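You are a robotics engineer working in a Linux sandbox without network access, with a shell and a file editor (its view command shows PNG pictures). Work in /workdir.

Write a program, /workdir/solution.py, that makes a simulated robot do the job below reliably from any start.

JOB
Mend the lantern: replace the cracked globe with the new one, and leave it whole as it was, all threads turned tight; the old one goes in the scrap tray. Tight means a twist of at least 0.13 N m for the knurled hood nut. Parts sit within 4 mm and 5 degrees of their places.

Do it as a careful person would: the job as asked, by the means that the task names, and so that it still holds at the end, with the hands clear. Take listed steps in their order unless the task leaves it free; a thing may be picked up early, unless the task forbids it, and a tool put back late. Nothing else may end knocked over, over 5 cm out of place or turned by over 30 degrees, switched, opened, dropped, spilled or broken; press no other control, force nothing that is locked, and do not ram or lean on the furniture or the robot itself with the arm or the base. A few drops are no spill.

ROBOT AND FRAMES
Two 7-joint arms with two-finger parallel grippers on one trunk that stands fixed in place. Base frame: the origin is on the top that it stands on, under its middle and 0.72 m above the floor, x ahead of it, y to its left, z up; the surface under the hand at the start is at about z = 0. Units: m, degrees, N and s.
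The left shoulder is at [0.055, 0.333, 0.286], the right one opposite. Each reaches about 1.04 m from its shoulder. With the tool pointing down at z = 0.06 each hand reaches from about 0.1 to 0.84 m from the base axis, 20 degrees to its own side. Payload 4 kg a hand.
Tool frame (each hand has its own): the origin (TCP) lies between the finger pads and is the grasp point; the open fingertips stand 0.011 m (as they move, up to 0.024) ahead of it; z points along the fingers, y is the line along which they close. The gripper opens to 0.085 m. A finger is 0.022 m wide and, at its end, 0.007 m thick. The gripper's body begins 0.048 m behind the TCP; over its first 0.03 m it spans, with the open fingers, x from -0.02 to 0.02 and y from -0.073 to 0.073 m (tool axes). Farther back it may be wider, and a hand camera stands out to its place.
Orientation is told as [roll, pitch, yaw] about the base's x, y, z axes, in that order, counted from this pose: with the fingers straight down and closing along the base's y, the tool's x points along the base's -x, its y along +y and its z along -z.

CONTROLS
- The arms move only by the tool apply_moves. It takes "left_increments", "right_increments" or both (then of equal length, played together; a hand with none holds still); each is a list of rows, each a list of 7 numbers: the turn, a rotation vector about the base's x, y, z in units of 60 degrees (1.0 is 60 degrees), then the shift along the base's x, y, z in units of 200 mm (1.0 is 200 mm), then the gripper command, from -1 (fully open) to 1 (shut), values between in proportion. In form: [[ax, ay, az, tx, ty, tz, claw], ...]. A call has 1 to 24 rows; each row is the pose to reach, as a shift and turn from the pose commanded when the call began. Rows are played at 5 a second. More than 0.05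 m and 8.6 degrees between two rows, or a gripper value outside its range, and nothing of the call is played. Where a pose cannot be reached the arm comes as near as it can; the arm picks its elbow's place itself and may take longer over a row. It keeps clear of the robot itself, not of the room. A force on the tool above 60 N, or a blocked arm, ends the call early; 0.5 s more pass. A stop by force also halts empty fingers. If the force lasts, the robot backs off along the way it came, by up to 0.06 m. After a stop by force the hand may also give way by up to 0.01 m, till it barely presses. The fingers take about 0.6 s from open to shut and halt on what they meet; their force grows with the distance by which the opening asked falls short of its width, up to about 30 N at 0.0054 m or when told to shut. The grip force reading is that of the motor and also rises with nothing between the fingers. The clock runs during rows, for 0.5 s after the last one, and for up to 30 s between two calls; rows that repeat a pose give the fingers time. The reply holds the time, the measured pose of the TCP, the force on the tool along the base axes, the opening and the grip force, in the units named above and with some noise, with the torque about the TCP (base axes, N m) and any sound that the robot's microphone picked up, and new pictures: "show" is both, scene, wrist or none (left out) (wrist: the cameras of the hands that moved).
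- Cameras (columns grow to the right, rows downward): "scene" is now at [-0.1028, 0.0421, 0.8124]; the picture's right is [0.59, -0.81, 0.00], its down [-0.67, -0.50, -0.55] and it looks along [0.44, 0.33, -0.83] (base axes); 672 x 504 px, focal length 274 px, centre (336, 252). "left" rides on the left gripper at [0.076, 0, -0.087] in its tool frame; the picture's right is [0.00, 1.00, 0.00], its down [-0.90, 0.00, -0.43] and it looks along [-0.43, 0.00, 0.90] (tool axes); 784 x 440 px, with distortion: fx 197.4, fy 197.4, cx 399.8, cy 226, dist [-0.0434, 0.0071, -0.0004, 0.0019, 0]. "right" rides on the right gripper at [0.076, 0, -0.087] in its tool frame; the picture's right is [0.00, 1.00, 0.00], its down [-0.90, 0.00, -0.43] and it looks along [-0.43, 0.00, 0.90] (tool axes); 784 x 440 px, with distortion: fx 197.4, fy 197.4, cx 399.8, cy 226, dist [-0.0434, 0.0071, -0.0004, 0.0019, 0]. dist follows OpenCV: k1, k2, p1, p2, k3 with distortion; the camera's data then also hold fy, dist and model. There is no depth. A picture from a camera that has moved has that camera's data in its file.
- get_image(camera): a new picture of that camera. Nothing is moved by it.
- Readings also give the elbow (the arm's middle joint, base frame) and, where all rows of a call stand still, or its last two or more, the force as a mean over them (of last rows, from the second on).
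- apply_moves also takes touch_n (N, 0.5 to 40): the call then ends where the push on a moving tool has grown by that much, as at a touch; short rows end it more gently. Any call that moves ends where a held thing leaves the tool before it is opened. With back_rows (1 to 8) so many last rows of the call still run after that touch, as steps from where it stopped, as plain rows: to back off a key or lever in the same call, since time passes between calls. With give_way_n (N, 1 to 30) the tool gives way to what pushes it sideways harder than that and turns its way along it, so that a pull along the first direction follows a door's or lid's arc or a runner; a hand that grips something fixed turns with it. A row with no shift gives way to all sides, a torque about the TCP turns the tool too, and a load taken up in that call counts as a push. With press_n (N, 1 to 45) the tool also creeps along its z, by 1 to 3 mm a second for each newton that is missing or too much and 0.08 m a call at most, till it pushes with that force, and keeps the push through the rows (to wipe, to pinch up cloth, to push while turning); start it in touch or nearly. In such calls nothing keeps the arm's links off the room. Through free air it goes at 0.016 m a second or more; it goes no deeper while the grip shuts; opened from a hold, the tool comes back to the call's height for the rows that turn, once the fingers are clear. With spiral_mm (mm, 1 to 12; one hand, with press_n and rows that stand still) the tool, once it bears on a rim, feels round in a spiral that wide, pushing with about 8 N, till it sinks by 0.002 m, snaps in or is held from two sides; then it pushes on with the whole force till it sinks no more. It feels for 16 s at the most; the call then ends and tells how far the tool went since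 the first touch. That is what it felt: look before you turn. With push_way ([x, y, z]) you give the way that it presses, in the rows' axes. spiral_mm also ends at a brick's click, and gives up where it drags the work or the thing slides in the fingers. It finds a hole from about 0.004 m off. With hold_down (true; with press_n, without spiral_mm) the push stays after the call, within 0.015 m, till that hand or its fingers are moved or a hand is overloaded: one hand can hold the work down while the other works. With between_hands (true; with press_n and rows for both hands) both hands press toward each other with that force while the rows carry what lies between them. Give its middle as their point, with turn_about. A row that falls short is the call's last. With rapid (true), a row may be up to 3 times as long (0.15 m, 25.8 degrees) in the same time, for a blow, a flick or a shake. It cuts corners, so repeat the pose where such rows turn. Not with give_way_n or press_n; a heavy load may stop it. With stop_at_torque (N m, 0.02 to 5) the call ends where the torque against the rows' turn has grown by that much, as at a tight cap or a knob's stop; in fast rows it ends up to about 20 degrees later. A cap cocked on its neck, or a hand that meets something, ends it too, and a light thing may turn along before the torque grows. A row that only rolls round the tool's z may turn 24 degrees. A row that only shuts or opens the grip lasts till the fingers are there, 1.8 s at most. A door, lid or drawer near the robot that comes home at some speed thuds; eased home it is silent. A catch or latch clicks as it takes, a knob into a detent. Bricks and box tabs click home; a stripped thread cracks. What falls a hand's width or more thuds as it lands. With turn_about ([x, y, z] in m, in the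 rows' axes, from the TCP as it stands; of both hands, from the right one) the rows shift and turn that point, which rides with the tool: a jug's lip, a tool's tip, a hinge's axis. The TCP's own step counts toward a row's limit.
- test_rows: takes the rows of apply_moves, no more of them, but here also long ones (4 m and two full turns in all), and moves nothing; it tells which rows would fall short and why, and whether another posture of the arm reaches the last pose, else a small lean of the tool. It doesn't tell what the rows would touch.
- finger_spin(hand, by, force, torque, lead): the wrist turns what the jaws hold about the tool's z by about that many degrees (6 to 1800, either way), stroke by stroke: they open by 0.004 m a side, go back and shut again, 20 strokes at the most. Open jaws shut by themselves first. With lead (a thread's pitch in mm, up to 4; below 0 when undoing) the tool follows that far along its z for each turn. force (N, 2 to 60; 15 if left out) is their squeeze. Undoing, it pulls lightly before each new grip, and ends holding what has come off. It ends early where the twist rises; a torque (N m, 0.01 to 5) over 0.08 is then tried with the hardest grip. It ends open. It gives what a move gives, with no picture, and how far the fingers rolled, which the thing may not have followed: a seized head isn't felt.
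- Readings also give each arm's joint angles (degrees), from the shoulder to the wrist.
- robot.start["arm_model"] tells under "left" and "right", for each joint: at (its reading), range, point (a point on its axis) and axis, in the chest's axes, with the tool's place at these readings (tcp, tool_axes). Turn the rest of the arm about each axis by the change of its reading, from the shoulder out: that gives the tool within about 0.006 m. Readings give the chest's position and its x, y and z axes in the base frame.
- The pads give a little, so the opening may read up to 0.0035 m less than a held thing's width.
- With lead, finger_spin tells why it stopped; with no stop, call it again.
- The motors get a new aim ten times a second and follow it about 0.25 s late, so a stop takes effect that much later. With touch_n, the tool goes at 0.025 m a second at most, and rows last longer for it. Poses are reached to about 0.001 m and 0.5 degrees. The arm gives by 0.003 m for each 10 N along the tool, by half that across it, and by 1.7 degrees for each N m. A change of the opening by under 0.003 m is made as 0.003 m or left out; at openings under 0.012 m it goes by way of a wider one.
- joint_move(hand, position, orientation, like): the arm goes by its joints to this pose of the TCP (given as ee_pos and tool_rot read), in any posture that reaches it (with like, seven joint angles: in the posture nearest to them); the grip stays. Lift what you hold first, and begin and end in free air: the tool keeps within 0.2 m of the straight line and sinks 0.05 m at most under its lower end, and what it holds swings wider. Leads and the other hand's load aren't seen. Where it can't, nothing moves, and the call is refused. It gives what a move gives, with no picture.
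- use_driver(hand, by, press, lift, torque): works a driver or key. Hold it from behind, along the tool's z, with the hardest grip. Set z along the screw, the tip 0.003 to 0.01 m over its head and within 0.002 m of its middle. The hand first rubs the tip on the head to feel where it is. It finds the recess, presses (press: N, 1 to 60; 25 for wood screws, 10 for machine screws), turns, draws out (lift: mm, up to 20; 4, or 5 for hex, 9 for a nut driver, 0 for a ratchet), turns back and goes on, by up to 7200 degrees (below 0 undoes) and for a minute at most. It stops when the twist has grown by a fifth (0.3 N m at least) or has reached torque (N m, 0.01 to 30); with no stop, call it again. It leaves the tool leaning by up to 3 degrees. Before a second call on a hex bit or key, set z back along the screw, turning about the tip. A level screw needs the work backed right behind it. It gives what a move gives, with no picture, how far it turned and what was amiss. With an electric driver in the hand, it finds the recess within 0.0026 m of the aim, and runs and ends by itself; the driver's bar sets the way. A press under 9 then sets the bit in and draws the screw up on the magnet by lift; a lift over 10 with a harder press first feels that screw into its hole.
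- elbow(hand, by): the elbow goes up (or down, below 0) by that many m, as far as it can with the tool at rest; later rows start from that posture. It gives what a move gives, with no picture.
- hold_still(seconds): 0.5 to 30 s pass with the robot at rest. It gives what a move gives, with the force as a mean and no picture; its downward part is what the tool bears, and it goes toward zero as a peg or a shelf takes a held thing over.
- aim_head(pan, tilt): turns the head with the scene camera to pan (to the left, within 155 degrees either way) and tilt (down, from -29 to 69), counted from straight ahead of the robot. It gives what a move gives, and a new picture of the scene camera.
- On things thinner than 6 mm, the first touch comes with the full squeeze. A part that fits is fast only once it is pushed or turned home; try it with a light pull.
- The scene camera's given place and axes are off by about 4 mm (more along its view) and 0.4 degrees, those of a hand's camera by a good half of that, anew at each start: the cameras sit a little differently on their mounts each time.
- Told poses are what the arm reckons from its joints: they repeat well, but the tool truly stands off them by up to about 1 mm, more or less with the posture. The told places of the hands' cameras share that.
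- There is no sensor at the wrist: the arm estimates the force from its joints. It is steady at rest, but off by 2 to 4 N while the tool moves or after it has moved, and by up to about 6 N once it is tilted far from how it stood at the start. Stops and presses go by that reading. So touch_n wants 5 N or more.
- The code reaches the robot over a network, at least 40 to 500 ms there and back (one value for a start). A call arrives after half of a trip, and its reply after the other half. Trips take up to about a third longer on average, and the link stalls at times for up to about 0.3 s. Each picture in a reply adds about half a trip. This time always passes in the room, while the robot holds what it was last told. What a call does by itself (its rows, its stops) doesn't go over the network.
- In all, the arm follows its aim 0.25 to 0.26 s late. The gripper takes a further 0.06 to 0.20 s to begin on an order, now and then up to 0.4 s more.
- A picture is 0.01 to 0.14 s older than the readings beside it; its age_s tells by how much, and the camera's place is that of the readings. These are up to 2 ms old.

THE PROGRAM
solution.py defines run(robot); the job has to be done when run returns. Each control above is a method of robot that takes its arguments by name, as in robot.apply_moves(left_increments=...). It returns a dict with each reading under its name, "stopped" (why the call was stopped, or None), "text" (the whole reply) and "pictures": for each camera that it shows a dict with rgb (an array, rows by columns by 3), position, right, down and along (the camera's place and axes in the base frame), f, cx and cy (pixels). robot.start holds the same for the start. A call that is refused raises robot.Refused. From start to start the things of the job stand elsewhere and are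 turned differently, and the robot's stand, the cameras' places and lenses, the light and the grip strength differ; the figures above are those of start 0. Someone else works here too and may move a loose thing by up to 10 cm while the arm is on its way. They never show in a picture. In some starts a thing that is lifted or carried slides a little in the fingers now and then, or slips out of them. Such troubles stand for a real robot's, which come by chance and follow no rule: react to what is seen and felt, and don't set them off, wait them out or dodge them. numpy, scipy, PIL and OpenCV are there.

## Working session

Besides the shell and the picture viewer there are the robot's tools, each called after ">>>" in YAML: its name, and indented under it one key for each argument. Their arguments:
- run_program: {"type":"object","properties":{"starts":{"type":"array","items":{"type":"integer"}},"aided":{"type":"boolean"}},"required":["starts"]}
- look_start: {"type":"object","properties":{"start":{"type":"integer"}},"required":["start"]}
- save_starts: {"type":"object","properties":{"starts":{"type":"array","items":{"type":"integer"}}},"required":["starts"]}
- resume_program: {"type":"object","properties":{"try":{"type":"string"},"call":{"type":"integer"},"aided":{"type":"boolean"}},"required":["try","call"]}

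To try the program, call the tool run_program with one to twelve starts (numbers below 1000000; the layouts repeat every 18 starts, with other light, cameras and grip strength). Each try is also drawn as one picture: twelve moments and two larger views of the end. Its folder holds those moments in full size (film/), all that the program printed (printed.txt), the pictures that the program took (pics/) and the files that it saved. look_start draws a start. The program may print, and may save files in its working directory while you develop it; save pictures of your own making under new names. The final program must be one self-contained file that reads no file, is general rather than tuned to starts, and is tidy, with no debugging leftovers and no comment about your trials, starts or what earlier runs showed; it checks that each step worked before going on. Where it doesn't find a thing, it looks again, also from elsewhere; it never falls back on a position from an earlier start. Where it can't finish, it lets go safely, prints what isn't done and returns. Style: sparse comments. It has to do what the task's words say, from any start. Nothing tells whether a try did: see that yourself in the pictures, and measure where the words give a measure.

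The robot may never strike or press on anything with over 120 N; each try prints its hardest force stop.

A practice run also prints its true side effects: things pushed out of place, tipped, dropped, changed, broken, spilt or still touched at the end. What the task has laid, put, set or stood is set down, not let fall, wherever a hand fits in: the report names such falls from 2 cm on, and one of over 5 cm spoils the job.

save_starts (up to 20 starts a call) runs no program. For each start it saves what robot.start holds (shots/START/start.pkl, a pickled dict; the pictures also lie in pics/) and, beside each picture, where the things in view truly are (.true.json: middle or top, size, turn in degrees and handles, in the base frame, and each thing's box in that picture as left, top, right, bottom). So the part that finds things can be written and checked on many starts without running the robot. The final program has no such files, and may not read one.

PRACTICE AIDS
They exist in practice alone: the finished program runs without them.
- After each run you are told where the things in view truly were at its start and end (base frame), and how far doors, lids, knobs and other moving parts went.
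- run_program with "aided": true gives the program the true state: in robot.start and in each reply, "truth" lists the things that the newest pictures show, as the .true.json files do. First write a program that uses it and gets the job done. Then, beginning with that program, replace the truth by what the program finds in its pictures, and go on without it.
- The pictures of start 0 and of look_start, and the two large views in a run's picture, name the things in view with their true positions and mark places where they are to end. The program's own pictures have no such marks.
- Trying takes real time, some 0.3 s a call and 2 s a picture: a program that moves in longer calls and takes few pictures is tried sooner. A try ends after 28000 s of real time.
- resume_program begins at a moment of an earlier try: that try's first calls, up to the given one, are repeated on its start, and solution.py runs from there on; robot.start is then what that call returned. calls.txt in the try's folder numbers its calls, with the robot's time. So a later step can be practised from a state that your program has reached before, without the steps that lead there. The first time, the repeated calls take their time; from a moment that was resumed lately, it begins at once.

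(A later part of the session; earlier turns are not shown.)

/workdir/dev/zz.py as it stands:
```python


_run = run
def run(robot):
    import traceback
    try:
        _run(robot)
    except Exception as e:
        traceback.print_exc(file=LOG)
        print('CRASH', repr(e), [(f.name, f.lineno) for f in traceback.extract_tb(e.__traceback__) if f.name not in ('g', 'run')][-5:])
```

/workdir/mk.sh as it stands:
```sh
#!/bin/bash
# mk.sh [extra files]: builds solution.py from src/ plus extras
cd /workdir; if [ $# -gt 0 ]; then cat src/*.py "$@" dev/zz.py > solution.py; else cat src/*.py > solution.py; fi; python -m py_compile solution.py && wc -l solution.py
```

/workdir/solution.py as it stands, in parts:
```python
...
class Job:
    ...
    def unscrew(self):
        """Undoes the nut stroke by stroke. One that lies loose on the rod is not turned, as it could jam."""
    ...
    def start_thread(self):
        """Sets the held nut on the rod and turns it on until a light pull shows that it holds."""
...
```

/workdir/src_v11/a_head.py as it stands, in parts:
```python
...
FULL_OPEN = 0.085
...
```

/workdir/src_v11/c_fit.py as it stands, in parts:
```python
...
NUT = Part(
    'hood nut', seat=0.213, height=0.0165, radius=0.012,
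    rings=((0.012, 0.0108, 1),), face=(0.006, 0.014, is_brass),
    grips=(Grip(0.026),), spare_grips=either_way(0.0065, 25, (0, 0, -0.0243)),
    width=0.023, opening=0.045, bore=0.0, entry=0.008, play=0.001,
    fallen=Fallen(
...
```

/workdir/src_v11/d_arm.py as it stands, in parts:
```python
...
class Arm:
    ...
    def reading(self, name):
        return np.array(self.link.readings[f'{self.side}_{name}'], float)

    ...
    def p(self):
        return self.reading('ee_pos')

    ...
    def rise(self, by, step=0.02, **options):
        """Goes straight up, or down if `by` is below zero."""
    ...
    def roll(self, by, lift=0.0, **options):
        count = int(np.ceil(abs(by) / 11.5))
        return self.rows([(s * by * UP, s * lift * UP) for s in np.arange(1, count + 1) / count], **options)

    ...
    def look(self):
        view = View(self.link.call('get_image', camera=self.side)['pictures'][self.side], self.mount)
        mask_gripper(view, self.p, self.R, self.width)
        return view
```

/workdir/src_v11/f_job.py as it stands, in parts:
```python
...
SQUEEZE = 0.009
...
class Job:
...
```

```bash
cd /workdir && cat src/d_arm.py && cat dev/e15.py dev/e16.py dev/dbg.py && ls runs/050_start435 | head && sed -n 350,392p runs/050_start435/calls.txt
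```

```text
class Link:
    """The robot with its newest readings."""

    def __init__(self, robot):
        self.robot, self.readings = robot, dict(robot.start)

    def call(self, control, **arguments):
        try:
            reply = getattr(self.robot, control)(**arguments)
        except self.robot.Refused as refusal:
            raise Trouble(f'{control} was refused: {refusal}') from None
        self.readings.update(reply)
        return reply


class Arm:
    """One arm: its kinematic model, its readings and its plain moves."""

    def __init__(self, link, side):
        self.link, self.side = link, side
        model, chest = link.readings['arm_model'][side], np.array(link.readings['chest position'])
        self.zero, self.limits = np.array(model['at']), np.array(model['range'])
        self.pivots, self.hinges = np.array(model['point']) + chest, np.array(model['axis'])
        self.zero_pose = np.array(model['tcp']) + chest, np.array(model['tool_axes']).T
        self.base, self.handedness = at_height(self.pivots[0], 0), 1 if side == 'left' else -1
        self.mount = np.zeros(6)
        self.claw = 1 - 2 * min(self.width, FULL_OPEN) / FULL_OPEN

    def reading(self, name):
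        return np.array(self.link.readings[f'{self.side}_{name}'], float)

    @property
    def p(self):
        return self.reading('ee_pos')

    @property
    def R(self):
        return Rotation.from_euler('xyz', self.reading('tool_rot'), degrees=True).as_matrix() @ FINGERS_DOWN

    @property
    def pose(self):
        return self.p, self.R

    @property
    def width(self):
        return float(self.reading('grip_width'))

    @property
    def joints(self):
        return self.reading('joint angles')

    def forward(self, joints):
        """The tool's pose, and a point and the direction of each joint's axis."""
        R, t, points, hinges = np.eye(3), np.zeros(3), [], []
        for turn, pivot, hinge in zip(turned(self.hinges * (joints - self.zero)[:, None]), self.pivots, self.hinges):
            points.append(R @ pivot + t)
            hinges.append(R @ hinge)
            t, R = t + R @ (pivot - turn @ pivot), R @ turn
        return R @ self.zero_pose[0] + t, R @ self.zero_pose[1], np.array(points), np.array(hinges)

    def solve(self, p, R):
        """The elbow-up joint angles for a pose, or None."""
        azimuth = bearing(p - 0.31 * R[:, 2] - self.base)
        roll = wrap(azimuth + 90 - bearing(-R[:, 1])) * self.handedness
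        joints = np.array([azimuth * self.hinges[0, 2], 20, 0, 100, 0, 60, roll])
        free = [0, 1, 3, 4, 5, 6]
        for _ in range(30):
            q, B, points, hinges = self.forward(joints)
            miss = np.r_[(p - q) / 0.3, np.radians(turn_between(B, R))]
            if np.abs(miss).max() < 1e-4:
                joints = wrap(joints)
                return joints if joints[3] > 0 and joints[5] > 0 else None
            J = np.c_[np.cross(hinges, q - points) / 0.3, hinges][free]
            step = np.degrees(np.linalg.solve(J @ J.T + 1e-4 * np.eye(6), J @ miss))
            joints[free] += step * min(1, 25 / np.abs(step).max())
        return None

    def at_stop(self, joints):
        """Whether a joint other than the wrist's roll is at the end of its range."""
        return bool(np.any(np.abs(joints[:6]) > self.limits[:6, 1] - 1.5))

    def joint_way(self, begin, end):
        """Joint angles on the joints' straight way between two poses, or None."""
        first, last = self.solve(*begin), self.solve(*end)
        return None if first is None or last is None else np.linspace(first, last, 25)

    def take_way(self, way, step=0.035):
        """Follows a list of joint angles with the tool, pausing only at its lower end."""
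        along = row_counts([self.forward(joints)[:2] for joints in way], step, 7.3)
        marks = np.linspace(0, along[-1], int(along[-1]) + 2)[1:]
        postures = np.transpose([np.interp(marks, along, joint) for joint in way.T])
        poses = [self.forward(joints)[:2] for joints in postures]
        first = -(-len(poses) % 14) if poses[-1][0][2] > poses[0][0][2] else 0
        for k in range(first, len(poses), 14):
            self.raise_elbow()
            stopped = self.follow(poses[max(k, 0):k + 14])
            if stopped:
                return stopped
        return self.raise_elbow()

    def swing(self, p, R):
        way = self.joint_way(self.pose, (p, R))
        if way is None:
            raise Trouble(f'the {self.side} arm cannot reach a pose')
        return self.take_way(way)

    def raise_elbow(self):
        """The elbow wanders while the tool moves; this brings it back up."""
        joints = self.solve(self.p, self.R)
        if joints is not None and np.linalg.norm(self.forward(joints)[2][3] - self.reading('elbow')) > 0.07:
            self.link.call('elbow', hand=self.side, by=0.3)

    def rows(self, rows, **options):
        """Plays (turn, shift) rows. Returns why the call stopped, or None."""
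        increments = [[*map(float, turn / 60), *map(float, shift / 0.2), float(self.claw)] for turn, shift in rows]
        reply = self.link.call('apply_moves', **{f'{self.side}_increments': increments}, **options)
        if 'out of reach' in reply['text']:
            raise Trouble(f'the {self.side} arm fell short of a pose')
        return reply['stopped']

    def follow(self, poses, **options):
        """Goes through these poses, counting each call from the measured pose."""
        for k in range(0, len(poses), 20):
            p, R = self.p, self.R
            stopped = self.rows([(turn_between(R, B), q - p) for q, B in poses[k:k + 20]], **options)
            if stopped:
                return stopped
        return None

    def line(self, p, R=None, step=0.03, **options):
        start, begin = self.p, self.R
        turn = turn_between(begin, begin if R is None else R)
        count = int(np.ceil(max(np.linalg.norm(p - start) / step, np.linalg.norm(turn) / 7, 1)))
        shares = np.arange(1, count + 1) / count
        return self.follow([(start + s * (p - start), turned(s * turn) @ begin) for s in shares], **options)

    def jump(self, p, R):
        """Goes to a pose in the elbow-up posture from any posture."""
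        joints = self.solve(p, R)
        if joints is None:
            raise Trouble(f'the {self.side} arm cannot reach a pose')
        angles = Rotation.from_matrix(R @ FINGERS_DOWN).as_euler('xyz', degrees=True).tolist()
        self.link.call('joint_move', hand=self.side, position=p.tolist(), orientation=angles, like=joints.tolist())

    def rise(self, by, step=0.02, **options):
        """Goes straight up, or down if `by` is below zero."""
        count = int(np.ceil(abs(by) / step))
        for first in range(0, count, 24):
            shifts = np.arange(1, min(24, count - first) + 1) * by / count
            stopped = self.rows([(np.zeros(3), shift * UP) for shift in shifts], **options)
            if stopped:
                return stopped
        return None

    def roll(self, by, lift=0.0, **options):
        count = int(np.ceil(abs(by) / 11.5))
        return self.rows([(s * by * UP, s * lift * UP) for s in np.arange(1, count + 1) / count], **options)

    def settle(self, p, R, within=0.0004):
        """Lines up exactly. Friction swallows small steps, so each correction comes in afresh from one side."""
        outward = unit(at_height(p, 0) - self.base)
        back = 0.003 * (np.cross(UP, outward) + outward) + 0.006 * UP
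        for _ in range(4):
            askew = np.linalg.norm(turn_between(self.R, R))
            if dist(p, self.p) < within and abs(p[2] - self.p[2]) < 0.0015 and askew < 0.6:
                return
            self.follow([(p + s * back, R if askew > 0.35 else self.R) for s in (1, 1, 0.6, 0.25, 0, 0)])

    def grip(self, width):
        self.claw = 1 - 2 * width / FULL_OPEN
        return self.rows([(np.zeros(3), np.zeros(3))])

    def spin(self, by, **options):
        reply = self.link.call('finger_spin', hand=self.side, by=by, force=25, lead=float(np.sign(by)), **options)
        self.claw = 1 - 2 * self.width / FULL_OPEN
        return abs(reply['fingers rolled']), reply['stopped'] or ''

    def look(self):
        view = View(self.link.call('get_image', camera=self.side)['pictures'][self.side], self.mount)
        mask_gripper(view, self.p, self.R, self.width)
        return view




def run(robot):
    job = Job(robot); arm = job.arm = job.arms[0]
    arm.claw = 1 - 2 * (NUT.width - SQUEEZE) / FULL_OPEN
    VERBOSE[0] = True
    print(arm.p * 1000, arm.width)
    print('away', job.nut_comes_away(), arm.p * 1000, arm.reading('force'))
    arm.rise(0.01, step=0.002)
    print(arm.p * 1000, arm.reading('force')); arm.look(); tr(job.link, 'knurled hood nut', 'storm lantern', 'lantern hood')


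def run(robot):
    if 'arm_model' not in robot.start:
        print('no arm model'); return
    job = Job(robot); arm = job.arm = job.arms[0]; b = job.bench
    arm.mount = MOUNT[0] = np.array([.0011, -.00219, .00242, -.45, .24, -.07])
    idle = job.arms[1]
    b.stand('idle hand', idle.p, 0.08, 0.4); b.stand('idle arm', idle.base, 0.07, 0.8)
    b.ground, b.room, vox = pickle.load(open('/workdir/runs/041_start353/map.pk', 'rb')); b.clutter = cKDTree(vox)
    hull = np.zeros(b.room.shape, np.uint8); cv2.fillConvexPoly(hull, cv2.convexHull(np.argwhere(b.room > 0)[:, ::-1].astype(np.int32)), 1)
    b.inland = ndimage.distance_transform_edt(hull) * .01
    job.note_lantern(np.array([.2536, .283, 0])); job.note_tray(np.array([.4505, .508, .004]))
    for p, f in ((NUT, (.474, .303)), (HOOD, (.634, .403)), (BAFFLE, (.554, .303)), (GUARD, (.634, .563))): job.note(p, np.r_[f, 0])
    job.note(OLD_GLOBE, job.tray)
    arm.claw = 1 - 2 * (NEW_GLOBE.width - SQUEEZE) / FULL_OPEN
    job.take_hold(NEW_GLOBE, NEW_GLOBE.grips[1], arm.p - 0.065 * UP)
    job.step(job.put_on, NEW_GLOBE)
    print('done', job.where[NEW_GLOBE]); job.withdraw()
import pickle, time
T0 = time.time()
np.set_printoptions(precision=2, suppress=True, linewidth=200)
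_call = Link.call; Link.n = 0
MOUNT = [np.zeros(6)]
LOG = open('log.txt', 'w', buffering=1)
VERBOSE = [False]
TRUTH, SEEN = {}, {}
def _logged(self, control, **a):
    r = _call(self, control, **a)
    self.n = getattr(self, 'n', 0) + 1
    if control == 'get_image':
        cam = a['camera']; rd = self.readings
        d = dict(pic=r['pictures'][cam], truth=r.get('truth'))
        if cam != 'scene':
            d.update(p=np.array(rd[cam + '_ee_pos']), w=rd[cam + '_grip_width'], R=Rotation.from_euler('xyz', rd[cam + '_tool_rot'], degrees=True).as_matrix() @ FINGERS_DOWN)
        d['mount'] = MOUNT[0]
        pickle.dump(d, open(f'{self.n:03d}.pkl', 'wb'))
    if control == 'aim_head':
        pickle.dump(dict(pic=r['pictures']['scene'], truth=r.get('truth')), open(f'{self.n:03d}s.pkl', 'wb'))
    for t in r.get('truth') or []:
        if 'centre' not in t or 'tilt' not in t: continue
        now = (t['centre'], t['yaw'], t['tilt']); TRUTH[t['name']] = t
        old = SEEN.setdefault(t['name'], now)
        if np.abs(np.subtract(old[0], now[0])).max() > 0.0012 or abs(old[2] - now[2]) > 1:
            print(f"   #{self.n} T {t['name']} {t['centre']} yaw {t['yaw']} tilt {t['tilt']}", file=LOG); SEEN[t['name']] = now
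    if control not in ('test_rows', 'get_image', 'aim_head'):
        ex = [l[:200].replace('the force on the tool changed by as much as was asked', 'TOUCH').split('; the commanded')[0] for l in r['text'].split('\n') if not l.startswith(('left_', 'right_', 'time', 'chest', 'head', 'truth', 'left joints', 'right joints', 'hardest', 'stops so'))]
        side = a.get('hand') or ('right' if 'right_increments' in a else 'left')
        if True:
            g = lambda k: np.array(r[f'{side}_{k}'])
            print(f"#{self.n} [{r['time']:.0f}] {control[:5]} {side[0]} p={(g('ee_pos')*1000).round(1).tolist()} r={r[side+'_tool_rot']} F={r[side+'_force']} Tz={g('torque')[2]} w={g('grip_width')*1000:.1f} q={g('joint angles').round().astype(int).tolist()}".replace(', ', ','), *ex, file=LOG)
        if control != 'elbow' and 'rose to the torque' not in r['text'] and (VERBOSE[0] or any(w in r['text'] for w in ('heard', 'reach', 'left the', 'blocked')) or (r['stopped'] and 'as much as was asked' not in r['stopped'] and 'torque grew' not in r['stopped'])): print(f"#{self.n} [{r['time']:.0f}]", *ex)
    return r
Link.call = _logged
def tr(link, *names):
    for t in link.readings.get('truth') or []:
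        if t['name'] in names: print('    T', t['name'], t['centre'], t['yaw'], t['tilt'], t['foot_top_z'])

def _fmt(x):
    if isinstance(x, Part): return x.name
    if isinstance(x, Sighting): return f'<{(x.foot*1000).round(1).tolist()} t{tilt_of(x.axis):.1f} s{x.support:.2f}>'
    if isinstance(x, np.ndarray): return str((x * 1000).round(1).tolist()) if x.size == 3 else '..'
    if isinstance(x, Stance): return f'St({x.yaw:.0f},{x.grip.lean},{np.sign(x.grip.offset[1]):.0f})'
    if isinstance(x, float): return f'{x:.4f}'
    if isinstance(x, (tuple, list)): return '(' + ','.join(map(_fmt, x[:3])) + ')'
    return 'V' if isinstance(x, View) else str(x)[:30]
def _wrap(name, loud):
    f = getattr(Job, name)
    def g(self, *a, **k):
        r = f(self, *a, **k)
        extra = ''
        if name == 'look_in_hand': extra = f' foot {_fmt(self.hold.foot)} ax {np.degrees(self.hold.axis).round(1).tolist()}'
        if name in ('measure_rod', 'over_nut', 'survey', 'follow_lantern'): extra = ' C ' + _fmt(self.centre)
        if name == 'calibrate': MOUNT[0] = self.arm.mount; extra = f' mount {(self.arm.mount * [1e3, 1e3, 1e3, 1, 1, 1]).round(2).tolist()}'
        if name in ('hunt',): extra = ' at ' + _fmt(self.where[a[0]]); loud_ = True
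        if name == 'measure_tray': extra = ' ' + _fmt(self.tray)
        if name == 'survey':
            extra += f' tray {_fmt(self.tray)} globe {_fmt(self.where[NEW_GLOBE])}'
            pickle.dump((self.bench.ground, self.bench.room, self.bench.clutter.data), open('map.pk', 'wb'))
        line = f"#{self.link.n} [{self.link.readings['time']:.0f}] {name}({','.join(map(_fmt, a))}) -> {_fmt(r)}{extra}".replace(', ', ',')
        print(line, file=LOG)
        if loud or name == 'hunt' or (name in ('put_on', 'scrap') and not r): print(line)
        return r
    setattr(Job, name, g)
if 'Job' in globals():
    for _n in 'bars_as_before off_seat calibrate follow_lantern close_in sight measure_rod stance_to_take look_in_hand feel_down over_nut set_down sits_well line_up pick seat start_thread hunt unscrew nut_comes_away'.split(): _wrap(_n, False)
    for _n in 'survey put_aside scrap put_on back_away measure_tray parking_place'.split(): _wrap(_n, False)
    _wrap('tighten', True)

def _ti(self, *a):
    Exception.__init__(self, *a); print('TROUBLE', *a, file=LOG); a != ('on purpose',) and print('TROUBLE', *a)
Trouble.__init__ = _ti
calls.txt
film
film.png
pics
printed.txt
solution.py
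350 651.5 s apply_moves
351 651.6 s get_image
352 653.9 s apply_moves
353 655.1 s apply_moves
354 656.7 s apply_moves
355 657.5 s apply_moves
356 660.3 s apply_moves
357 660.4 s get_image
358 661.3 s apply_moves
359 662.3 s apply_moves
360 664.1 s apply_moves
361 665.9 s apply_moves
362 667.5 s apply_moves
363 675.0 s apply_moves
364 675.8 s apply_moves
365 677.5 s apply_moves
366 678.4 s apply_moves
367 683.6 s apply_moves
368 683.7 s get_image
369 685.7 s apply_moves
370 687.5 s apply_moves
371 689.6 s apply_moves
372 697.1 s apply_moves
373 697.9 s apply_moves
374 699.1 s apply_moves
375 699.9 s apply_moves
376 705.1 s apply_moves
377 705.2 s get_image
378 707.1 s apply_moves
379 709.0 s apply_moves
380 711.0 s apply_moves
381 718.5 s apply_moves
382 719.3 s apply_moves
383 720.5 s apply_moves
384 721.3 s apply_moves
385 726.5 s apply_moves
386 726.6 s get_image
387 728.5 s apply_moves
388 730.4 s apply_moves
389 732.2 s apply_moves
390 734.1 s apply_moves
391 735.3 s apply_moves
392 736.5 s apply_moves
```

```bash
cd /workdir
cat > dev/e17.py <<'EOF'


def run(robot):
    job = Job(robot); arm = job.arm = job.arms[0]
    arm.claw = 1 - 2 * (NUT.width - SQUEEZE) / FULL_OPEN
    def say(what):
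        print(what, (arm.p * 1000).round(1), arm.reading('force'), arm.reading('torque'), round(arm.width * 1000, 1))
        for t in job.link.readings.get('truth') or []:
            if t['name'] in ('knurled hood nut', 'storm lantern') and what.startswith('L'): print('    T', t['name'], t['centre'], t['yaw'], t['tilt'])
    arm.look(); say('L start')
    print(arm.roll(-264, press_n=5)); say('rolled'); arm.look(); say('L')
    arm.rise(0.0015); say('eased')
    h = arm.p[2]
    arm.rise(0.003, step=0.001); say('pulled'); arm.look(); say('L'); print('rose', (arm.p[2] - h) * 1000)
    for k in range(4):
        arm.rise(0.0015); say('more'); arm.look(); say('L')
EOF
./mk.sh dev/dbg.py dev/e17.py
```

```text
1937 solution.py
```

>>> resume_program:
  try: "050_start435"
  call: 362
  aided: true

```text
start 435: the program ran to its end; ended at 682 s after 14 calls; force stops 0; side effects: sl nut is still touched; picture: runs/051_start435/film.png
truly, at the start (base frame, m): globe middle [0.153, 0.168, 0.039], turned 96.0 degrees; globe guard middle [0.255, 0.283, 0.132], turned -135.0 degrees; lantern hood middle [0.255, 0.283, 0.195], turned -135.0 degrees; knurled hood nut middle [0.255, 0.283, 0.221], turned -135.0 degrees; cracked globe middle [0.255, 0.283, 0.129], turned -135.0 degrees; scrap top [0.453, 0.509, 0.004], turned -135.0 degrees; lantern leaflet middle [0.396, -0.018, 0.133], turned -126.0 degrees; storm lantern middle [0.256, 0.285, 0.11], turned -135.0 degrees
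truly, at the end (base frame, m): globe middle [0.254, 0.283, 0.133], turned 161.0 degrees; globe guard middle [0.252, 0.283, 0.135], turned -153.0 degrees; lantern hood middle [0.253, 0.284, 0.199], turned -136.0 degrees; knurled hood nut middle [0.254, 0.284, 0.23], turned -170.0 degrees; cracked globe middle [0.451, 0.508, 0.043], turned -107.0 degrees; scrap top [0.453, 0.509, 0.004], turned -135.0 degrees; storm lantern middle [0.256, 0.286, 0.114], turned -136.0 degrees; lantern leaflet middle [0.396, -0.018, 0.133], turned -126.0 degrees; scrap tray middle [0.453, 0.509, 0.015], turned -135.0 degrees
L start [254.2 283.2 245.5] [-0.5 -0.9  2.3] [ 0.17 -0.06  0.  ] 23.5
    T knurled hood nut [0.254, 0.283, 0.227] 107.0 0
    T storm lantern [0.256, 0.285, 0.11] -135.0 0
None
rolled [253.8 282.7 244.7] [-1.  -1.4  2.7] [ 0.09 -0.29  0.07] 23.5
L [253.8 282.7 244.7] [-1.  -1.4  2.7] [ 0.09 -0.29  0.07] 23.5
    T knurled hood nut [0.254, 0.283, 0.226] -159.0 0
    T storm lantern [0.256, 0.285, 0.11] -135.0 0
eased [253.7 282.7 244.7] [-1.  -1.6 -0.3] [ 0.08 -0.28  0.06] 23.5
pulled [253.9 283.  246.1] [-1.1 -0.5 -6.8] [ 0.16 -0.38  0.04] 22.9
L [253.9 283.  246.1] [-1.1 -0.5 -6.8] [ 0.16 -0.38  0.04] 22.9
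    T knurled hood nut [0.254, 0.283, 0.226] -169.0 0
    T storm lantern [0.256, 0.285, 0.11] -135.0 0
rose 1.4000000000000123
more [253.6 283.1 246.3] [ -1.4  -1.1 -10.5] [ 0.22 -0.39  0.01] 22.9
L [253.6 283.1 246.3] [ -1.4  -1.1 -10.5] [ 0.22 -0.39  0.01] 22.9
    T knurled hood nut [0.254, 0.283, 0.227] -169.0 0
    T storm lantern [0.256, 0.285, 0.11] -135.0 0
more [253.4 283.3 246.4] [ -1.8  -0.7 -13.4] [ 0.19 -0.33  0.  ] 22.9
L [253.4 283.3 246.4] [ -1.8  -0.7 -13.4] [ 0.19 -0.33  0.  ] 22.9
    T knurled hood nut [0.253, 0.283, 0.227] -170.0 0
    T storm lantern [0.255, 0.285, 0.111] -135.0 0
more [253.8 283.7 248.8] [ -1.1   0.  -13.3] [-0.09 -0.2   0.  ] 22.9
L [253.8 283.7 248.8] [ -1.1   0.  -13.3] [-0.09 -0.2   0.  ] 22.9
    T knurled hood nut [0.254, 0.284, 0.229] -170.0 0
    T storm lantern [0.256, 0.285, 0.113] -136.0 0
more [253.9 283.6 250.3] [ -1.2  -0.5 -12.8] [ 0.08 -0.23 -0.01] 22.9
L [253.9 283.6 250.3] [ -1.2  -0.5 -12.8] [ 0.08 -0.23 -0.01] 22.9
    T knurled hood nut [0.254, 0.284, 0.23] -170.0 0
    T storm lantern [0.256, 0.286, 0.114] -136.0 0
```

```bash
cd /workdir && cp solution_v11.py solution.py
cat > dev/pulls.py <<'EOF'
import re, glob, sys, numpy as np
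rows = []
for f in sorted(glob.glob('/workdir/runs/0*/log.txt')):
    L = open(f).read().split('\n')
    moves = {}
    for l in L:
        m = re.match(r'#(\d+) \[\d+\] (apply|finge|elbow|joint) \w p=\[([^\]]*)\] r=\[[^\]]*\] F=\[([^\]]*)\] Tz=\S+ w=(\S+)', l)
        if m: moves[int(m[1])] = (float(m[3].split(',')[2]), float(m[4].split(',')[2]), float(m[5]))
    for i, l in enumerate(L):
        m = re.match(r'#(\d+) \[\d+\] nut_comes_away\(\) -> (\w+)', l)
        if m:
            n, away = int(m[1]), m[2] == 'True'
            k = n if away else n - 1
            if k in moves and k - 1 in moves:
                nxt = next((x for x in L[i + 1:] if ' unscrew(' in x or 'start_thread(' in x), '')
                rows.append((f.split('/')[-2], 'thread' if 'start_thread' in nxt else 'undo', away, moves[k][0] - moves[k - 1][0], moves[k - 1][1], moves[k][1]))
for kind in ('undo', 'thread'):
    for away in (False, True):
        r = np.array([x[3:] for x in rows if x[1] == kind and x[2] == away])
        if len(r):
            q = lambda v: np.percentile(v, [0, 1, 5, 50, 95, 99, 100]).round(1).tolist()
            print(kind, away, len(r), '\n  rise', q(r[:, 0]), '\n  F0', q(r[:, 1]), '\n  F1', q(r[:, 2]), '\n  dF', q(r[:, 2] - r[:, 1]))
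print('odd:')
for x in rows:
    if (x[2] and (x[3] < 2.2 or x[5] < -3)) or (not x[2] and (x[3] > 0.8 or x[5] > -4)): print(x[:3], np.round(x[3:], 1))
EOF
python dev/pulls.py | head -70
```

```text
undo False 1476 
  rise [-0.3, -0.0, 0.0, 0.1, 0.3, 0.5, 0.9] 
  F0 [-4.8, -2.6, -1.7, 0.1, 2.1, 3.2, 5.9] 
  F1 [-12.5, -11.5, -10.8, -8.7, -6.1, -4.6, -1.6] 
  dF [-10.8, -10.4, -9.8, -9.0, -6.8, -5.1, -3.6]
undo True 171 
  rise [1.8, 1.9, 2.2, 3.1, 3.7, 4.0, 4.2] 
  F0 [-3.7, -2.0, -1.6, 0.1, 1.8, 2.6, 2.8] 
  F1 [-3.6, -3.3, -2.5, -0.8, 0.8, 1.7, 2.5] 
  dF [-3.4, -3.1, -2.0, -0.8, 0.3, 0.7, 0.8]
thread False 123 
  rise [-0.1, 0.0, 0.0, 0.1, 0.4, 0.7, 0.8] 
  F0 [-2.5, -2.2, -1.4, 0.8, 2.7, 3.5, 3.6] 
  F1 [-12.4, -12.3, -10.7, -8.0, -4.5, -4.1, -3.6] 
  dF [-10.6, -10.4, -10.3, -8.9, -6.3, -5.2, -4.5]
odd:
('024_start57', 'undo', True) [ 1.8 -0.5 -1.2]
('024_start60', 'undo', True) [ 2.1  1.8 -0.1]
('026_start75', 'undo', False) [ 0.9 -1.1 -8.2]
('027_start78', 'undo', True) [ 3.1 -1.9 -3.6]
('028_start131', 'undo', False) [ 0.2  1.5 -3.6]
('031_start227', 'undo', False) [ 0.8 -0.3 -3.9]
('032_start230', 'undo', True) [ 2.4 -1.6 -3.3]
('032_start237', 'undo', True) [ 2.2  0.3 -0.4]
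('037_start303', 'undo', True) [ 1.8 -1.5 -1.5]
('037_start304', 'undo', True) [2.1 1.2 1.1]
('039_start301', 'undo', True) [ 2.2 -3.7 -3.4]
('039_start309', 'undo', True) [ 2.2 -0.8 -1.7]
('040_start343', 'undo', False) [ 0.2  1.9 -2.5]
('041_start350', 'undo', False) [ 0.   4.6 -2.9]
('041_start353', 'undo', False) [ 0.1  4.9 -3.8]
('048_start359', 'undo', True) [ 2.2 -0.2 -1.2]
('048_start365', 'thread', False) [ 0.1  3.6 -3.6]
('049_start370', 'undo', True) [ 1.9 -0.5 -2.2]
('049_start381', 'undo', False) [ 0.2  3.4 -1.6]
```

```bash
cd /workdir && cat src/a_head.py && sed -n 1,380p src/f_job.py
```

```text
"""Replace the cracked globe of a storm lantern and put the lantern together again."""
from contextlib import suppress
from dataclasses import dataclass, replace
from itertools import islice

import cv2
import numpy as np
from scipy import ndimage
from scipy.optimize import least_squares
from scipy.signal import fftconvolve
from scipy.spatial import cKDTree
from scipy.spatial.transform import Rotation

UP = np.array([0.0, 0.0, 1.0])
FINGERS_DOWN = np.diag([-1.0, 1.0, -1.0])
CAMERA_IN_TOOL = np.array([0.076, 0.0, -0.087])
FULL_OPEN = 0.085
ROD_TOP = 0.221
TRAY_FLOOR = 0.004
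GLARE = 244
LIGHTNESS, WARMTH = (1.0, 0.5, 0.1), (0.5, 0.0, -0.5)


class Trouble(Exception):
    """A step that did not work."""


def unit(v):
    return v / np.linalg.norm(v, axis=-1, keepdims=True)


def dist(a, b):
    return float(np.linalg.norm(np.subtract(a[:2], b[:2])))


def dists(points, place):
    return np.linalg.norm(points[..., :2] - place[:2], axis=-1)


def wrap(degrees):
    return (degrees + 180) % 360 - 180


def heading(degrees):
    a = np.radians(degrees)
    return np.stack([np.cos(a), np.sin(a), np.zeros_like(a)], -1)


def bearing(v):
    return float(np.degrees(np.arctan2(v[1], v[0])))


def at_height(p, z):
    return np.array([p[0], p[1], z])


def turned(rotvec):
    return Rotation.from_rotvec(rotvec, degrees=True).as_matrix()


def turn_between(a, b):
    return Rotation.from_matrix(b @ a.T).as_rotvec(degrees=True)


def attitude(yaw, lean=0.0):
    """Tool axes with the wrist leaning toward `yaw`; the camera is on the opposite side."""
    return Rotation.from_euler('yz', [lean, yaw], degrees=True).as_matrix() @ FINGERS_DOWN


def tilt_of(axis):
    return float(np.degrees(np.arccos(np.clip(axis[2], -1, 1))))


def row_counts(poses, step, turn):
    """How many rows of this length and turn it takes to get to each of the poses."""
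    return np.cumsum([0] + [max(np.linalg.norm(q - p) / step, np.linalg.norm(turn_between(R, B)) / turn, 1e-6)
                            for (p, R), (q, B) in zip(poses, poses[1:])])


LANTERN = {'tank': (0.07, 0.09), 'burner': (0.03, 0.165), 'rod': (0.005, ROD_TOP)}
NUDGES = ((0, 0), (1, 0), (-1, 0), (0, 1), (0, -1), (2, 0), (-2, 0), (1.2, 1.2), (-1.2, -1.2), (1.2, -1.2), (-1.2, 1.2))
VIEWPOINTS = ((0, 0, 0, 10), (-30, 0.1, 60, 15), (0, 0.14, 0, 25), (30, 0.1, -60, 15),
              (0, 0, -110, 10), (0, 0, 110, 10))
OVER_ROD = ROD_TOP + 0.022
TOUCH = 5.5
SQUEEZE = 0.009
NARROW = 0.002
STROKE = 240
PITCH = 0.001
NUT_GRIP = NUT.grips[0]


class Dropped(Trouble):
    """The part is no longer in the hand."""


@dataclass
class Hold:
    """A part in the hand, with its foot and axis in tool axes. A fallen part has no `grip`."""
    part: Part
    grip: Grip
    foot: np.ndarray
    axis: np.ndarray
    bar: np.ndarray = None   # the guard's: where one of its bars stands

    def spheres(self):
        part = self.part
        rims = [circle(self.foot, self.axis, part.radius, height, 16) for height in (0, part.rings[0][1])]
        return np.c_[np.vstack(rims), np.full(32, 0.004)]


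class Job:
    def __init__(self, robot):
        self.link = Link(robot)
        self.arms = [Arm(self.link, side) for side in ('left', 'right')]
        self.bench = Bench(self.arms)
        self.arm = self.tray = self.hold = self.bars = None
        self.centre = self.lost_at = np.zeros(3)
        self.where, self.habits = {}, {}
        self.turns = self.allowance = 0.0

    # What stands where

    def note(self, part, foot):
        self.where[part] = foot
        self.bench.stand(part.name, foot, part.radius, part.height)

    def forget(self, part):
        self.where.pop(part, None)
        self.bench.posts.pop(part.name, None)

    def on_lantern(self, part):
        return part in self.where and float(self.where[part][2]) > 0.05

    def lantern_names(self):
        return (*LANTERN, *(part.name for part in self.where if self.on_lantern(part)))

    def note_lantern(self, centre):
        shift, self.centre = at_height(centre - self.centre, 0), at_height(centre, 0)
        for name, size in LANTERN.items():
            self.bench.stand(name, self.centre, *size)
        for part in filter(self.on_lantern, self.where):
            self.note(part, self.where[part] + shift)

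    def note_tray(self, middle):
        self.tray = middle
        self.bench.stand('tray', at_height(middle, 0), 0.1, 0.03)

    def upright(self, p, turn=0.0, lean=0.0):
        """Tool axes at p with the wrist rolled by `turn` from the middle of its range."""
        return attitude(bearing(p - self.arm.base) + 180 + turn, lean)

    # Moving about

    def check_hold(self, stopped=None):
        if self.hold and self.arm.width < self.hold.part.width - 0.006:
            raise Dropped(f'the {self.hold.part.name} slipped out of the hand')
        if stopped:
            raise Trouble(f'the arm was stopped: {stopped}')

    def held_foot(self):
        return self.arm.p + self.arm.R @ self.hold.foot

    def solids(self, opening=None):
        """Spheres, in tool axes, that cover the hand and what it holds."""
        hand = hand_spheres(opening or self.arm.width)
        return np.vstack([hand, self.hold.spheres()]) if self.hold else hand

    def is_clear(self, way, opening=None, margin=0.012):
        solids = self.solids(opening)
        return all(self.bench.arm_gap(self.arm, joints, solids) > margin for joints in way)

    def route(self, begin, end, opening=None, margin=0.012):
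        """The joints' way across between two poses at the least height that is clear, or None."""
        for floor in (0, 0.12, 0.18, 0.24, 0.28, 0.32, 0.36, 0.41, 0.47)[3 * bool(self.hold):]:
            way = self.arm.joint_way(*((at_height(p, max(p[2], floor)), R) for p, R in (begin, end)))
            if way is None or any(p[2] < floor and self.arm.at_stop(way[k]) for k, (p, _) in ((0, begin), (-1, end))):
                continue
            if self.is_clear(way, opening, margin):
                return way
            if self.hold and not self.is_clear(way[[0, -1]], margin=0):
                break
        return None

    def track(self, begin, end, bow):
        """Level poses that take the held part across, straight or bowed round the arm's base; it is turned
        only away from the lantern."""
        arm, foot, s = self.arm, self.hold.foot, np.linspace(0, 1, 81)
        a, b = (p + R @ foot for p, R in (begin, end))
        swing = wrap(bearing(b - arm.base) - bearing(a - arm.base))
        radii = np.linspace(dist(a, arm.base), dist(b, arm.base), 81)
        arc = arm.base + radii[:, None] * heading(bearing(a - arm.base) + s * swing)
        feet = arc if bow else np.linspace(a, b, 81)
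        feet[:, 2] = min(a[2], b[2])
        shares = np.cumsum(np.r_[0, 1e-3 + (dists(feet[1:], self.centre) > 0.13)])
        roll = (arm.solve(*begin)[6] - arm.solve(*end)[6]) * arm.handedness
        rest = turn_between(turned((swing + roll) * UP) @ begin[1], end[1])
        turns = [turned(share * rest) @ turned((t * swing + share * roll) * UP) @ begin[1]
                 for t, share in zip(s, shares / shares[-1])]
        poses = [(place - R @ foot, R) for place, R in zip(feet, turns)]
        along = row_counts(poses, 0.015, 10)
        return [poses[k] for k in np.unique(np.r_[0, np.searchsorted(along, np.arange(along[-1])), 80])]

    def low_way(self, begin, end):
        """The way that carries the held part lowest and farthest from the bench's edge, since a part that falls
        far is easily lost. Gives a measure of that risk and the joint angles."""
        arm, hold, solids, best = self.arm, self.hold, self.solids(), (np.inf, None)
        direct = arm.joint_way(begin, end)
        if direct is None:
            return best
        least_gap = np.clip(self.bench.arm_gap(arm, direct[0], solids) - 0.002, 0, 0.008)
        for bow in (False, True):
            level = self.track(begin, end, bow)
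            feet = np.array([p + R @ hold.foot for p, R in level])
            margins = np.minimum(NARROW + 0.3 * dists(feet, feet[0]), 0.015)
            lifts = np.array([self.bench.lift_needed(np.c_[p + solids[:, :3] @ R.T, solids[:, 3]], margin)
                              for (p, R), margin in zip(level, margins)])
            over_rod = dists(feet, self.centre) < hold.part.radius + 0.025
            lifts = ndimage.grey_closing(np.where(over_rod, np.maximum(lifts, OVER_ROD - feet[0, 2]), lifts), 5)
            poses = [begin]
            for k, (p, R) in enumerate(level):
                poses += [(p + lift * UP, R) for lift in (lifts[max(k - 1, 0):k + 1].max(), lifts[k:k + 2].max())]
            poses.append(end)
            feet = np.array([p + R @ hold.foot for p, R in poses])
            edge = np.array([self.bench.from_edge(foot) for foot in feet])
            fall = ((feet[:, 2] - 0.04) / 0.12).clip(0, 1)
            loss = 0.08 + 25 * (0.11 - edge).clip(0) + fall * (1 + 5 * (0.22 - edge).clip(0))
            risk = np.trapezoid(loss, row_counts(poses, 0.042, 7.3))
            if risk < best[0]:
                way = [arm.solve(*pose) for pose in poses]
                if is_sound(way) and self.is_clear(way[1:-1], margin=least_gap):
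                    best = risk, np.array(way)
        return best

    def unwind(self):
        """Brings the upper arm's roll back to its middle, with the empty hand high up."""
        arm = self.arm
        if not self.hold and abs(arm.joints[2]) > 65:
            p = at_height(arm.p, max(arm.p[2], 0.36))
            if strain(arm.solve(p, arm.R)) < np.inf:
                self.check_hold(arm.line(p))
                arm.jump(p, self.upright(p))

    def get_unstuck(self):
        """Takes an arm that has wound itself up to a joint's end to above the lantern, by its joints."""
        arm, p = self.arm, self.centre + 0.4 * UP
        with suppress(Trouble):
            arm.rise(max(0.02, 0.32 - arm.p[2]))
        for R in turned(np.arange(0, 360, 30)[:, None] * UP) @ arm.R:
            with suppress(Trouble):
                if arm.p[2] > 0.28 and strain(arm.solve(p, R)) < np.inf:
                    return arm.jump(p, R)

    def hub(self):
        return self.centre + 0.34 * UP, self.upright(self.centre)

    def travel(self, p, R, opening=None):
        """Goes to a pose; where no way is clear, by way of the lantern, and then with less room to spare."""
        arm = self.arm
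        self.unwind()
        way = self.route(arm.pose, (p, R), opening)
        if way is None and not self.hold and min(dist(arm.p, self.centre), dist(p, self.centre)) > 0.05:
            self.travel(*self.hub())
            way = self.route(arm.pose, (p, R), opening)
        if way is None:
            way = self.route(arm.pose, (p, R), opening, NARROW)
        if way is None:
            raise Trouble('there is no clear way for the arm')
        climb = arm.forward(way[0])[0][2] - arm.p[2]
        if climb > 0.002:
            self.check_hold(arm.rise(climb))
        if opening and abs(opening - arm.width) > 0.002:
            arm.grip(opening)
        self.check_hold(arm.take_way(way))
        if arm.p[2] - p[2] > 0.003:
            self.check_hold(arm.line(p, R))

    def lifted_pose(self):
        """Where the hand is once the held part is off the rod, or at carrying height."""
        foot, (p, R) = self.held_foot(), self.arm.pose
        return p + max((OVER_ROD if foot[2] > 0.07 else self.carry_height(foot)) - foot[2], 0) * UP, R

    def carry_height(self, place):
        return 0.054 if dist(place, self.tray) < 0.1 else self.hold.part.carry

    def lift(self):
        arm, (p, _) = self.arm, self.lifted_pose()
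        for most, step in ((0.02, 0.005), (ROD_TOP, 0.012)):
            if p[2] - arm.p[2] > 0.003:
                self.check_hold(arm.rise(min(most, p[2] - arm.p[2]), step=step))

    def carry(self, p, R):
        """Lifts the held part and takes it to a pose."""
        _, way = self.low_way(self.lifted_pose(), (p, R))
        self.lift()
        if way is None:
            self.travel(p, R)
        else:
            self.check_hold(self.arm.take_way(way, step=0.042))

    def feel_down(self, depth, beyond):
        """Sinks until the hand meets something, `beyond` past the depth expected at most. An early touch
        counts only if it comes twice. Gives how far short of that depth it ended, or None without a touch."""
        arm, goal, last = self.arm, self.arm.p[2] - depth, np.inf
        while True:
            stopped = arm.rise(goal - beyond - arm.p[2], step=0.004 if depth > 0.03 else 0.002, touch_n=TOUCH)
            self.check_hold()
            if not stopped:
                return None
            short = arm.p[2] - goal
            if short < 0.0015 or short > last - 0.001:
                return short
            last = short
            arm.rise(0.004)

    # Finding things

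    def head_views(self, pans):
        return [View(self.link.call('aim_head', pan=float(pan), tilt=62.0)['pictures']['scene']) for pan in pans]

    def views_round(self, centre, height=0.42):
        """Pictures from above `centre` and from either side of it, one after another."""
        base = self.arm.base
        azimuth, reach = bearing(centre - base), np.clip(dist(centre, base), 0.3, 0.6)
        for swing, out, turn, lean in VIEWPOINTS:
            p = base + (reach + out) * heading(azimuth + swing) + height * UP
            R = self.upright(p, turn, lean)
            joints = self.arm.solve(p, R)
            if strain(joints) < np.inf and self.is_clear([joints]) and self.route(self.arm.pose, (p, R)) is not None:
                self.travel(p, R)
                yield self.arm.look()

    def take_posts(self, near):
        """The nearer arm comes over the lantern and the other one keeps out of the way."""
        self.arm, idle = sorted(self.arms, key=lambda arm: dist(arm.base, near))
        idle.jump(idle.base + [0.27, 0, 0.48], attitude(180))
        self.bench.stand('idle hand', idle.p, 0.08, 0.4)
        self.bench.stand('idle arm', idle.base, 0.07, 0.8)
        self.arm.jump(near + 0.42 * UP, self.upright(near))
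        self.arm.grip(FULL_OPEN)

    def find_lantern(self):
        views = [View(picture) for picture in self.link.robot.start['pictures'].values()]
        for pans in ((0,), (-70, 70), (-140, 140)):
            views += self.head_views(pans)
            for near in find_patches(views, is_yellow, [0.1, 0, HOOD.seat], 0.9, HOOD.radius)[:3]:
                if min(dist(arm.base, near) for arm in self.arms) > 0.75:
                    continue
                self.take_posts(near)
                found = search_part([self.arm.look()], HOOD, near + HOOD.seat * UP, 0.14, 0.002, LOOSE)
                if found and found[0].support > 0.4:
                    return at_height(found[0].foot, 0), views
        raise Trouble('the lantern was not found')

    def calibrate(self, near):
        arm, views = self.arm, []
        for height, turn, lean in ((0.33, -90, 20), (0.27, -90, 0), (0.27, 0, 0), (0.27, 90, 0)):
            arm.swing(near + height * UP, self.upright(near, turn, lean))
            views.append(arm.look())
        mount, hood = calibrate(views, near + HOOD.seat * UP)
        if hood.support < 0.55:
            return None, views
        arm.mount = mount
        return hood.foot, views

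    def survey(self):
        for _ in range(3):
            near, far_views = self.find_lantern()
            centre, views = self.calibrate(near)
            if centre is not None:
                break
        else:
            raise Trouble('the lantern could not be measured')
        self.note_lantern(centre)
        for part in (NUT, HOOD, BAFFLE, GUARD, OLD_GLOBE):
            self.note(part, at_height(centre, part.seat))
        far_views += self.head_views([bearing(self.centre) + pan for pan in (-50, 50)])
        self.arm.rise(0.15)
        views += self.views_round(self.centre)
        tray = find_tray(views + far_views, self.centre, 0.6)
        if tray is None:
            raise Trouble('the scrap tray was not found')
        self.note_tray(tray)
        globe = find_on_bench(views[1:], NEW_GLOBE, self.centre, 0.5)
        if globe is None:
            self.hunt(NEW_GLOBE, self.centre)
        else:
            self.note(NEW_GLOBE, globe)
        self.bench.survey(views + far_views, self.centre)

    def sight(self, part, near, within, view=None):
        """Where the part stands now. Less is asked of a sighting at the very place expected."""
        for seen in search_part([view or self.arm.look()], part, near, within):
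            if seen.support > (0.28 if dist(seen.foot, near) < 0.005 else 0.45):
                return at_height(seen.foot, near[2])
        return None

    def follow_lantern(self, views):
        """Finds the lantern again by whatever is topmost on it."""
        for part in (HOOD, BAFFLE, GUARD, PLATE):
            foot = find_on_bench(views, part, at_height(self.centre, part.seat), 0.15, 0.0015)
            if foot is not None:
                return self.note_lantern(foot if dist(foot, self.centre) > 0.005 else self.centre)

    def find_loose(self, views, part, near):
        """The part's foot on the bench, or None. A nut or globe that has fallen over is stood up first."""
        foot = find_on_bench(views, part, near, 0.5, 0.0015, [self.centre, *self.where.values()])
        if part.fallen and self.bench.ground is not None:
            if foot is None:
                seen = find_lying(views, part, near, 0.5, self.bench)
                return self.stand_up(part, seen.foot + part.height / 2 * seen.axis) if seen.support > 0.4 else None
            if part is NUT:
                return self.stand_up(part, foot)
        return foot

    def hunt(self, part, near):
        """Looks for a part from several places, on the lantern and on the bench."""
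        self.forget(part)
        for middle, height in ((near, 0.34), (self.centre, 0.42)):
            views = list(self.views_round(at_height(middle, 0), height))
            if views:
                self.follow_lantern(views)
                seat_taken = part is NEW_GLOBE and self.on_lantern(OLD_GLOBE)
                foot = None if seat_taken else find_on_lantern(views, part, self.centre)
                if foot is None:
                    foot = self.find_loose(views, part, at_height(middle, 0))
                if foot is not None:
                    return self.note(part, foot + TRAY_FLOOR * UP * (dist(foot, self.tray) < 0.06))
        raise Trouble(f'the {part.name} was not found standing upright')

    def measure_tray(self):
        for view in self.views_round(at_height(self.tray, 0), 0.3):
            middle = find_tray([view], self.tray, 0.2)
            if middle is not None:
                return self.note_tray(middle)

    def measure_rod(self):
        """Finds the bare rod's tip from two sides; the hand ends over it."""
        sights, top = [], self.centre + ROD_TOP * UP
        for turn in (90, 0, -90, -45, 45, 125):
            self.travel(self.centre + 0.262 * UP, self.upright(self.centre, turn), 0.06)
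            sight = sight_rod(self.arm.look(), top)
            sights += [sight] if sight else []
            if len(sights) > 1:
                shift, _, _, spread = np.linalg.lstsq(*map(np.array, zip(*sights)), rcond=None)
                if spread[-1] > 0.5:
                    return self.note_lantern(self.centre + np.r_[shift, 0])
        raise Trouble("the lantern's rod was not found")

    def measure_hood(self):
        """Follows the seated hood, from just above it, by as much as it is off beyond its play on the rod."""
        hood = self.sight(HOOD, self.centre + HOOD.seat * UP, 0.02)
        if hood is None:
            raise Trouble('the hood is not where it was')
        off = at_height(hood - self.centre, 0)
        self.note_lantern(self.centre + off * max(0, 1 - 0.0008 / max(np.linalg.norm(off), 1e-6)))

    # Taking and putting
```

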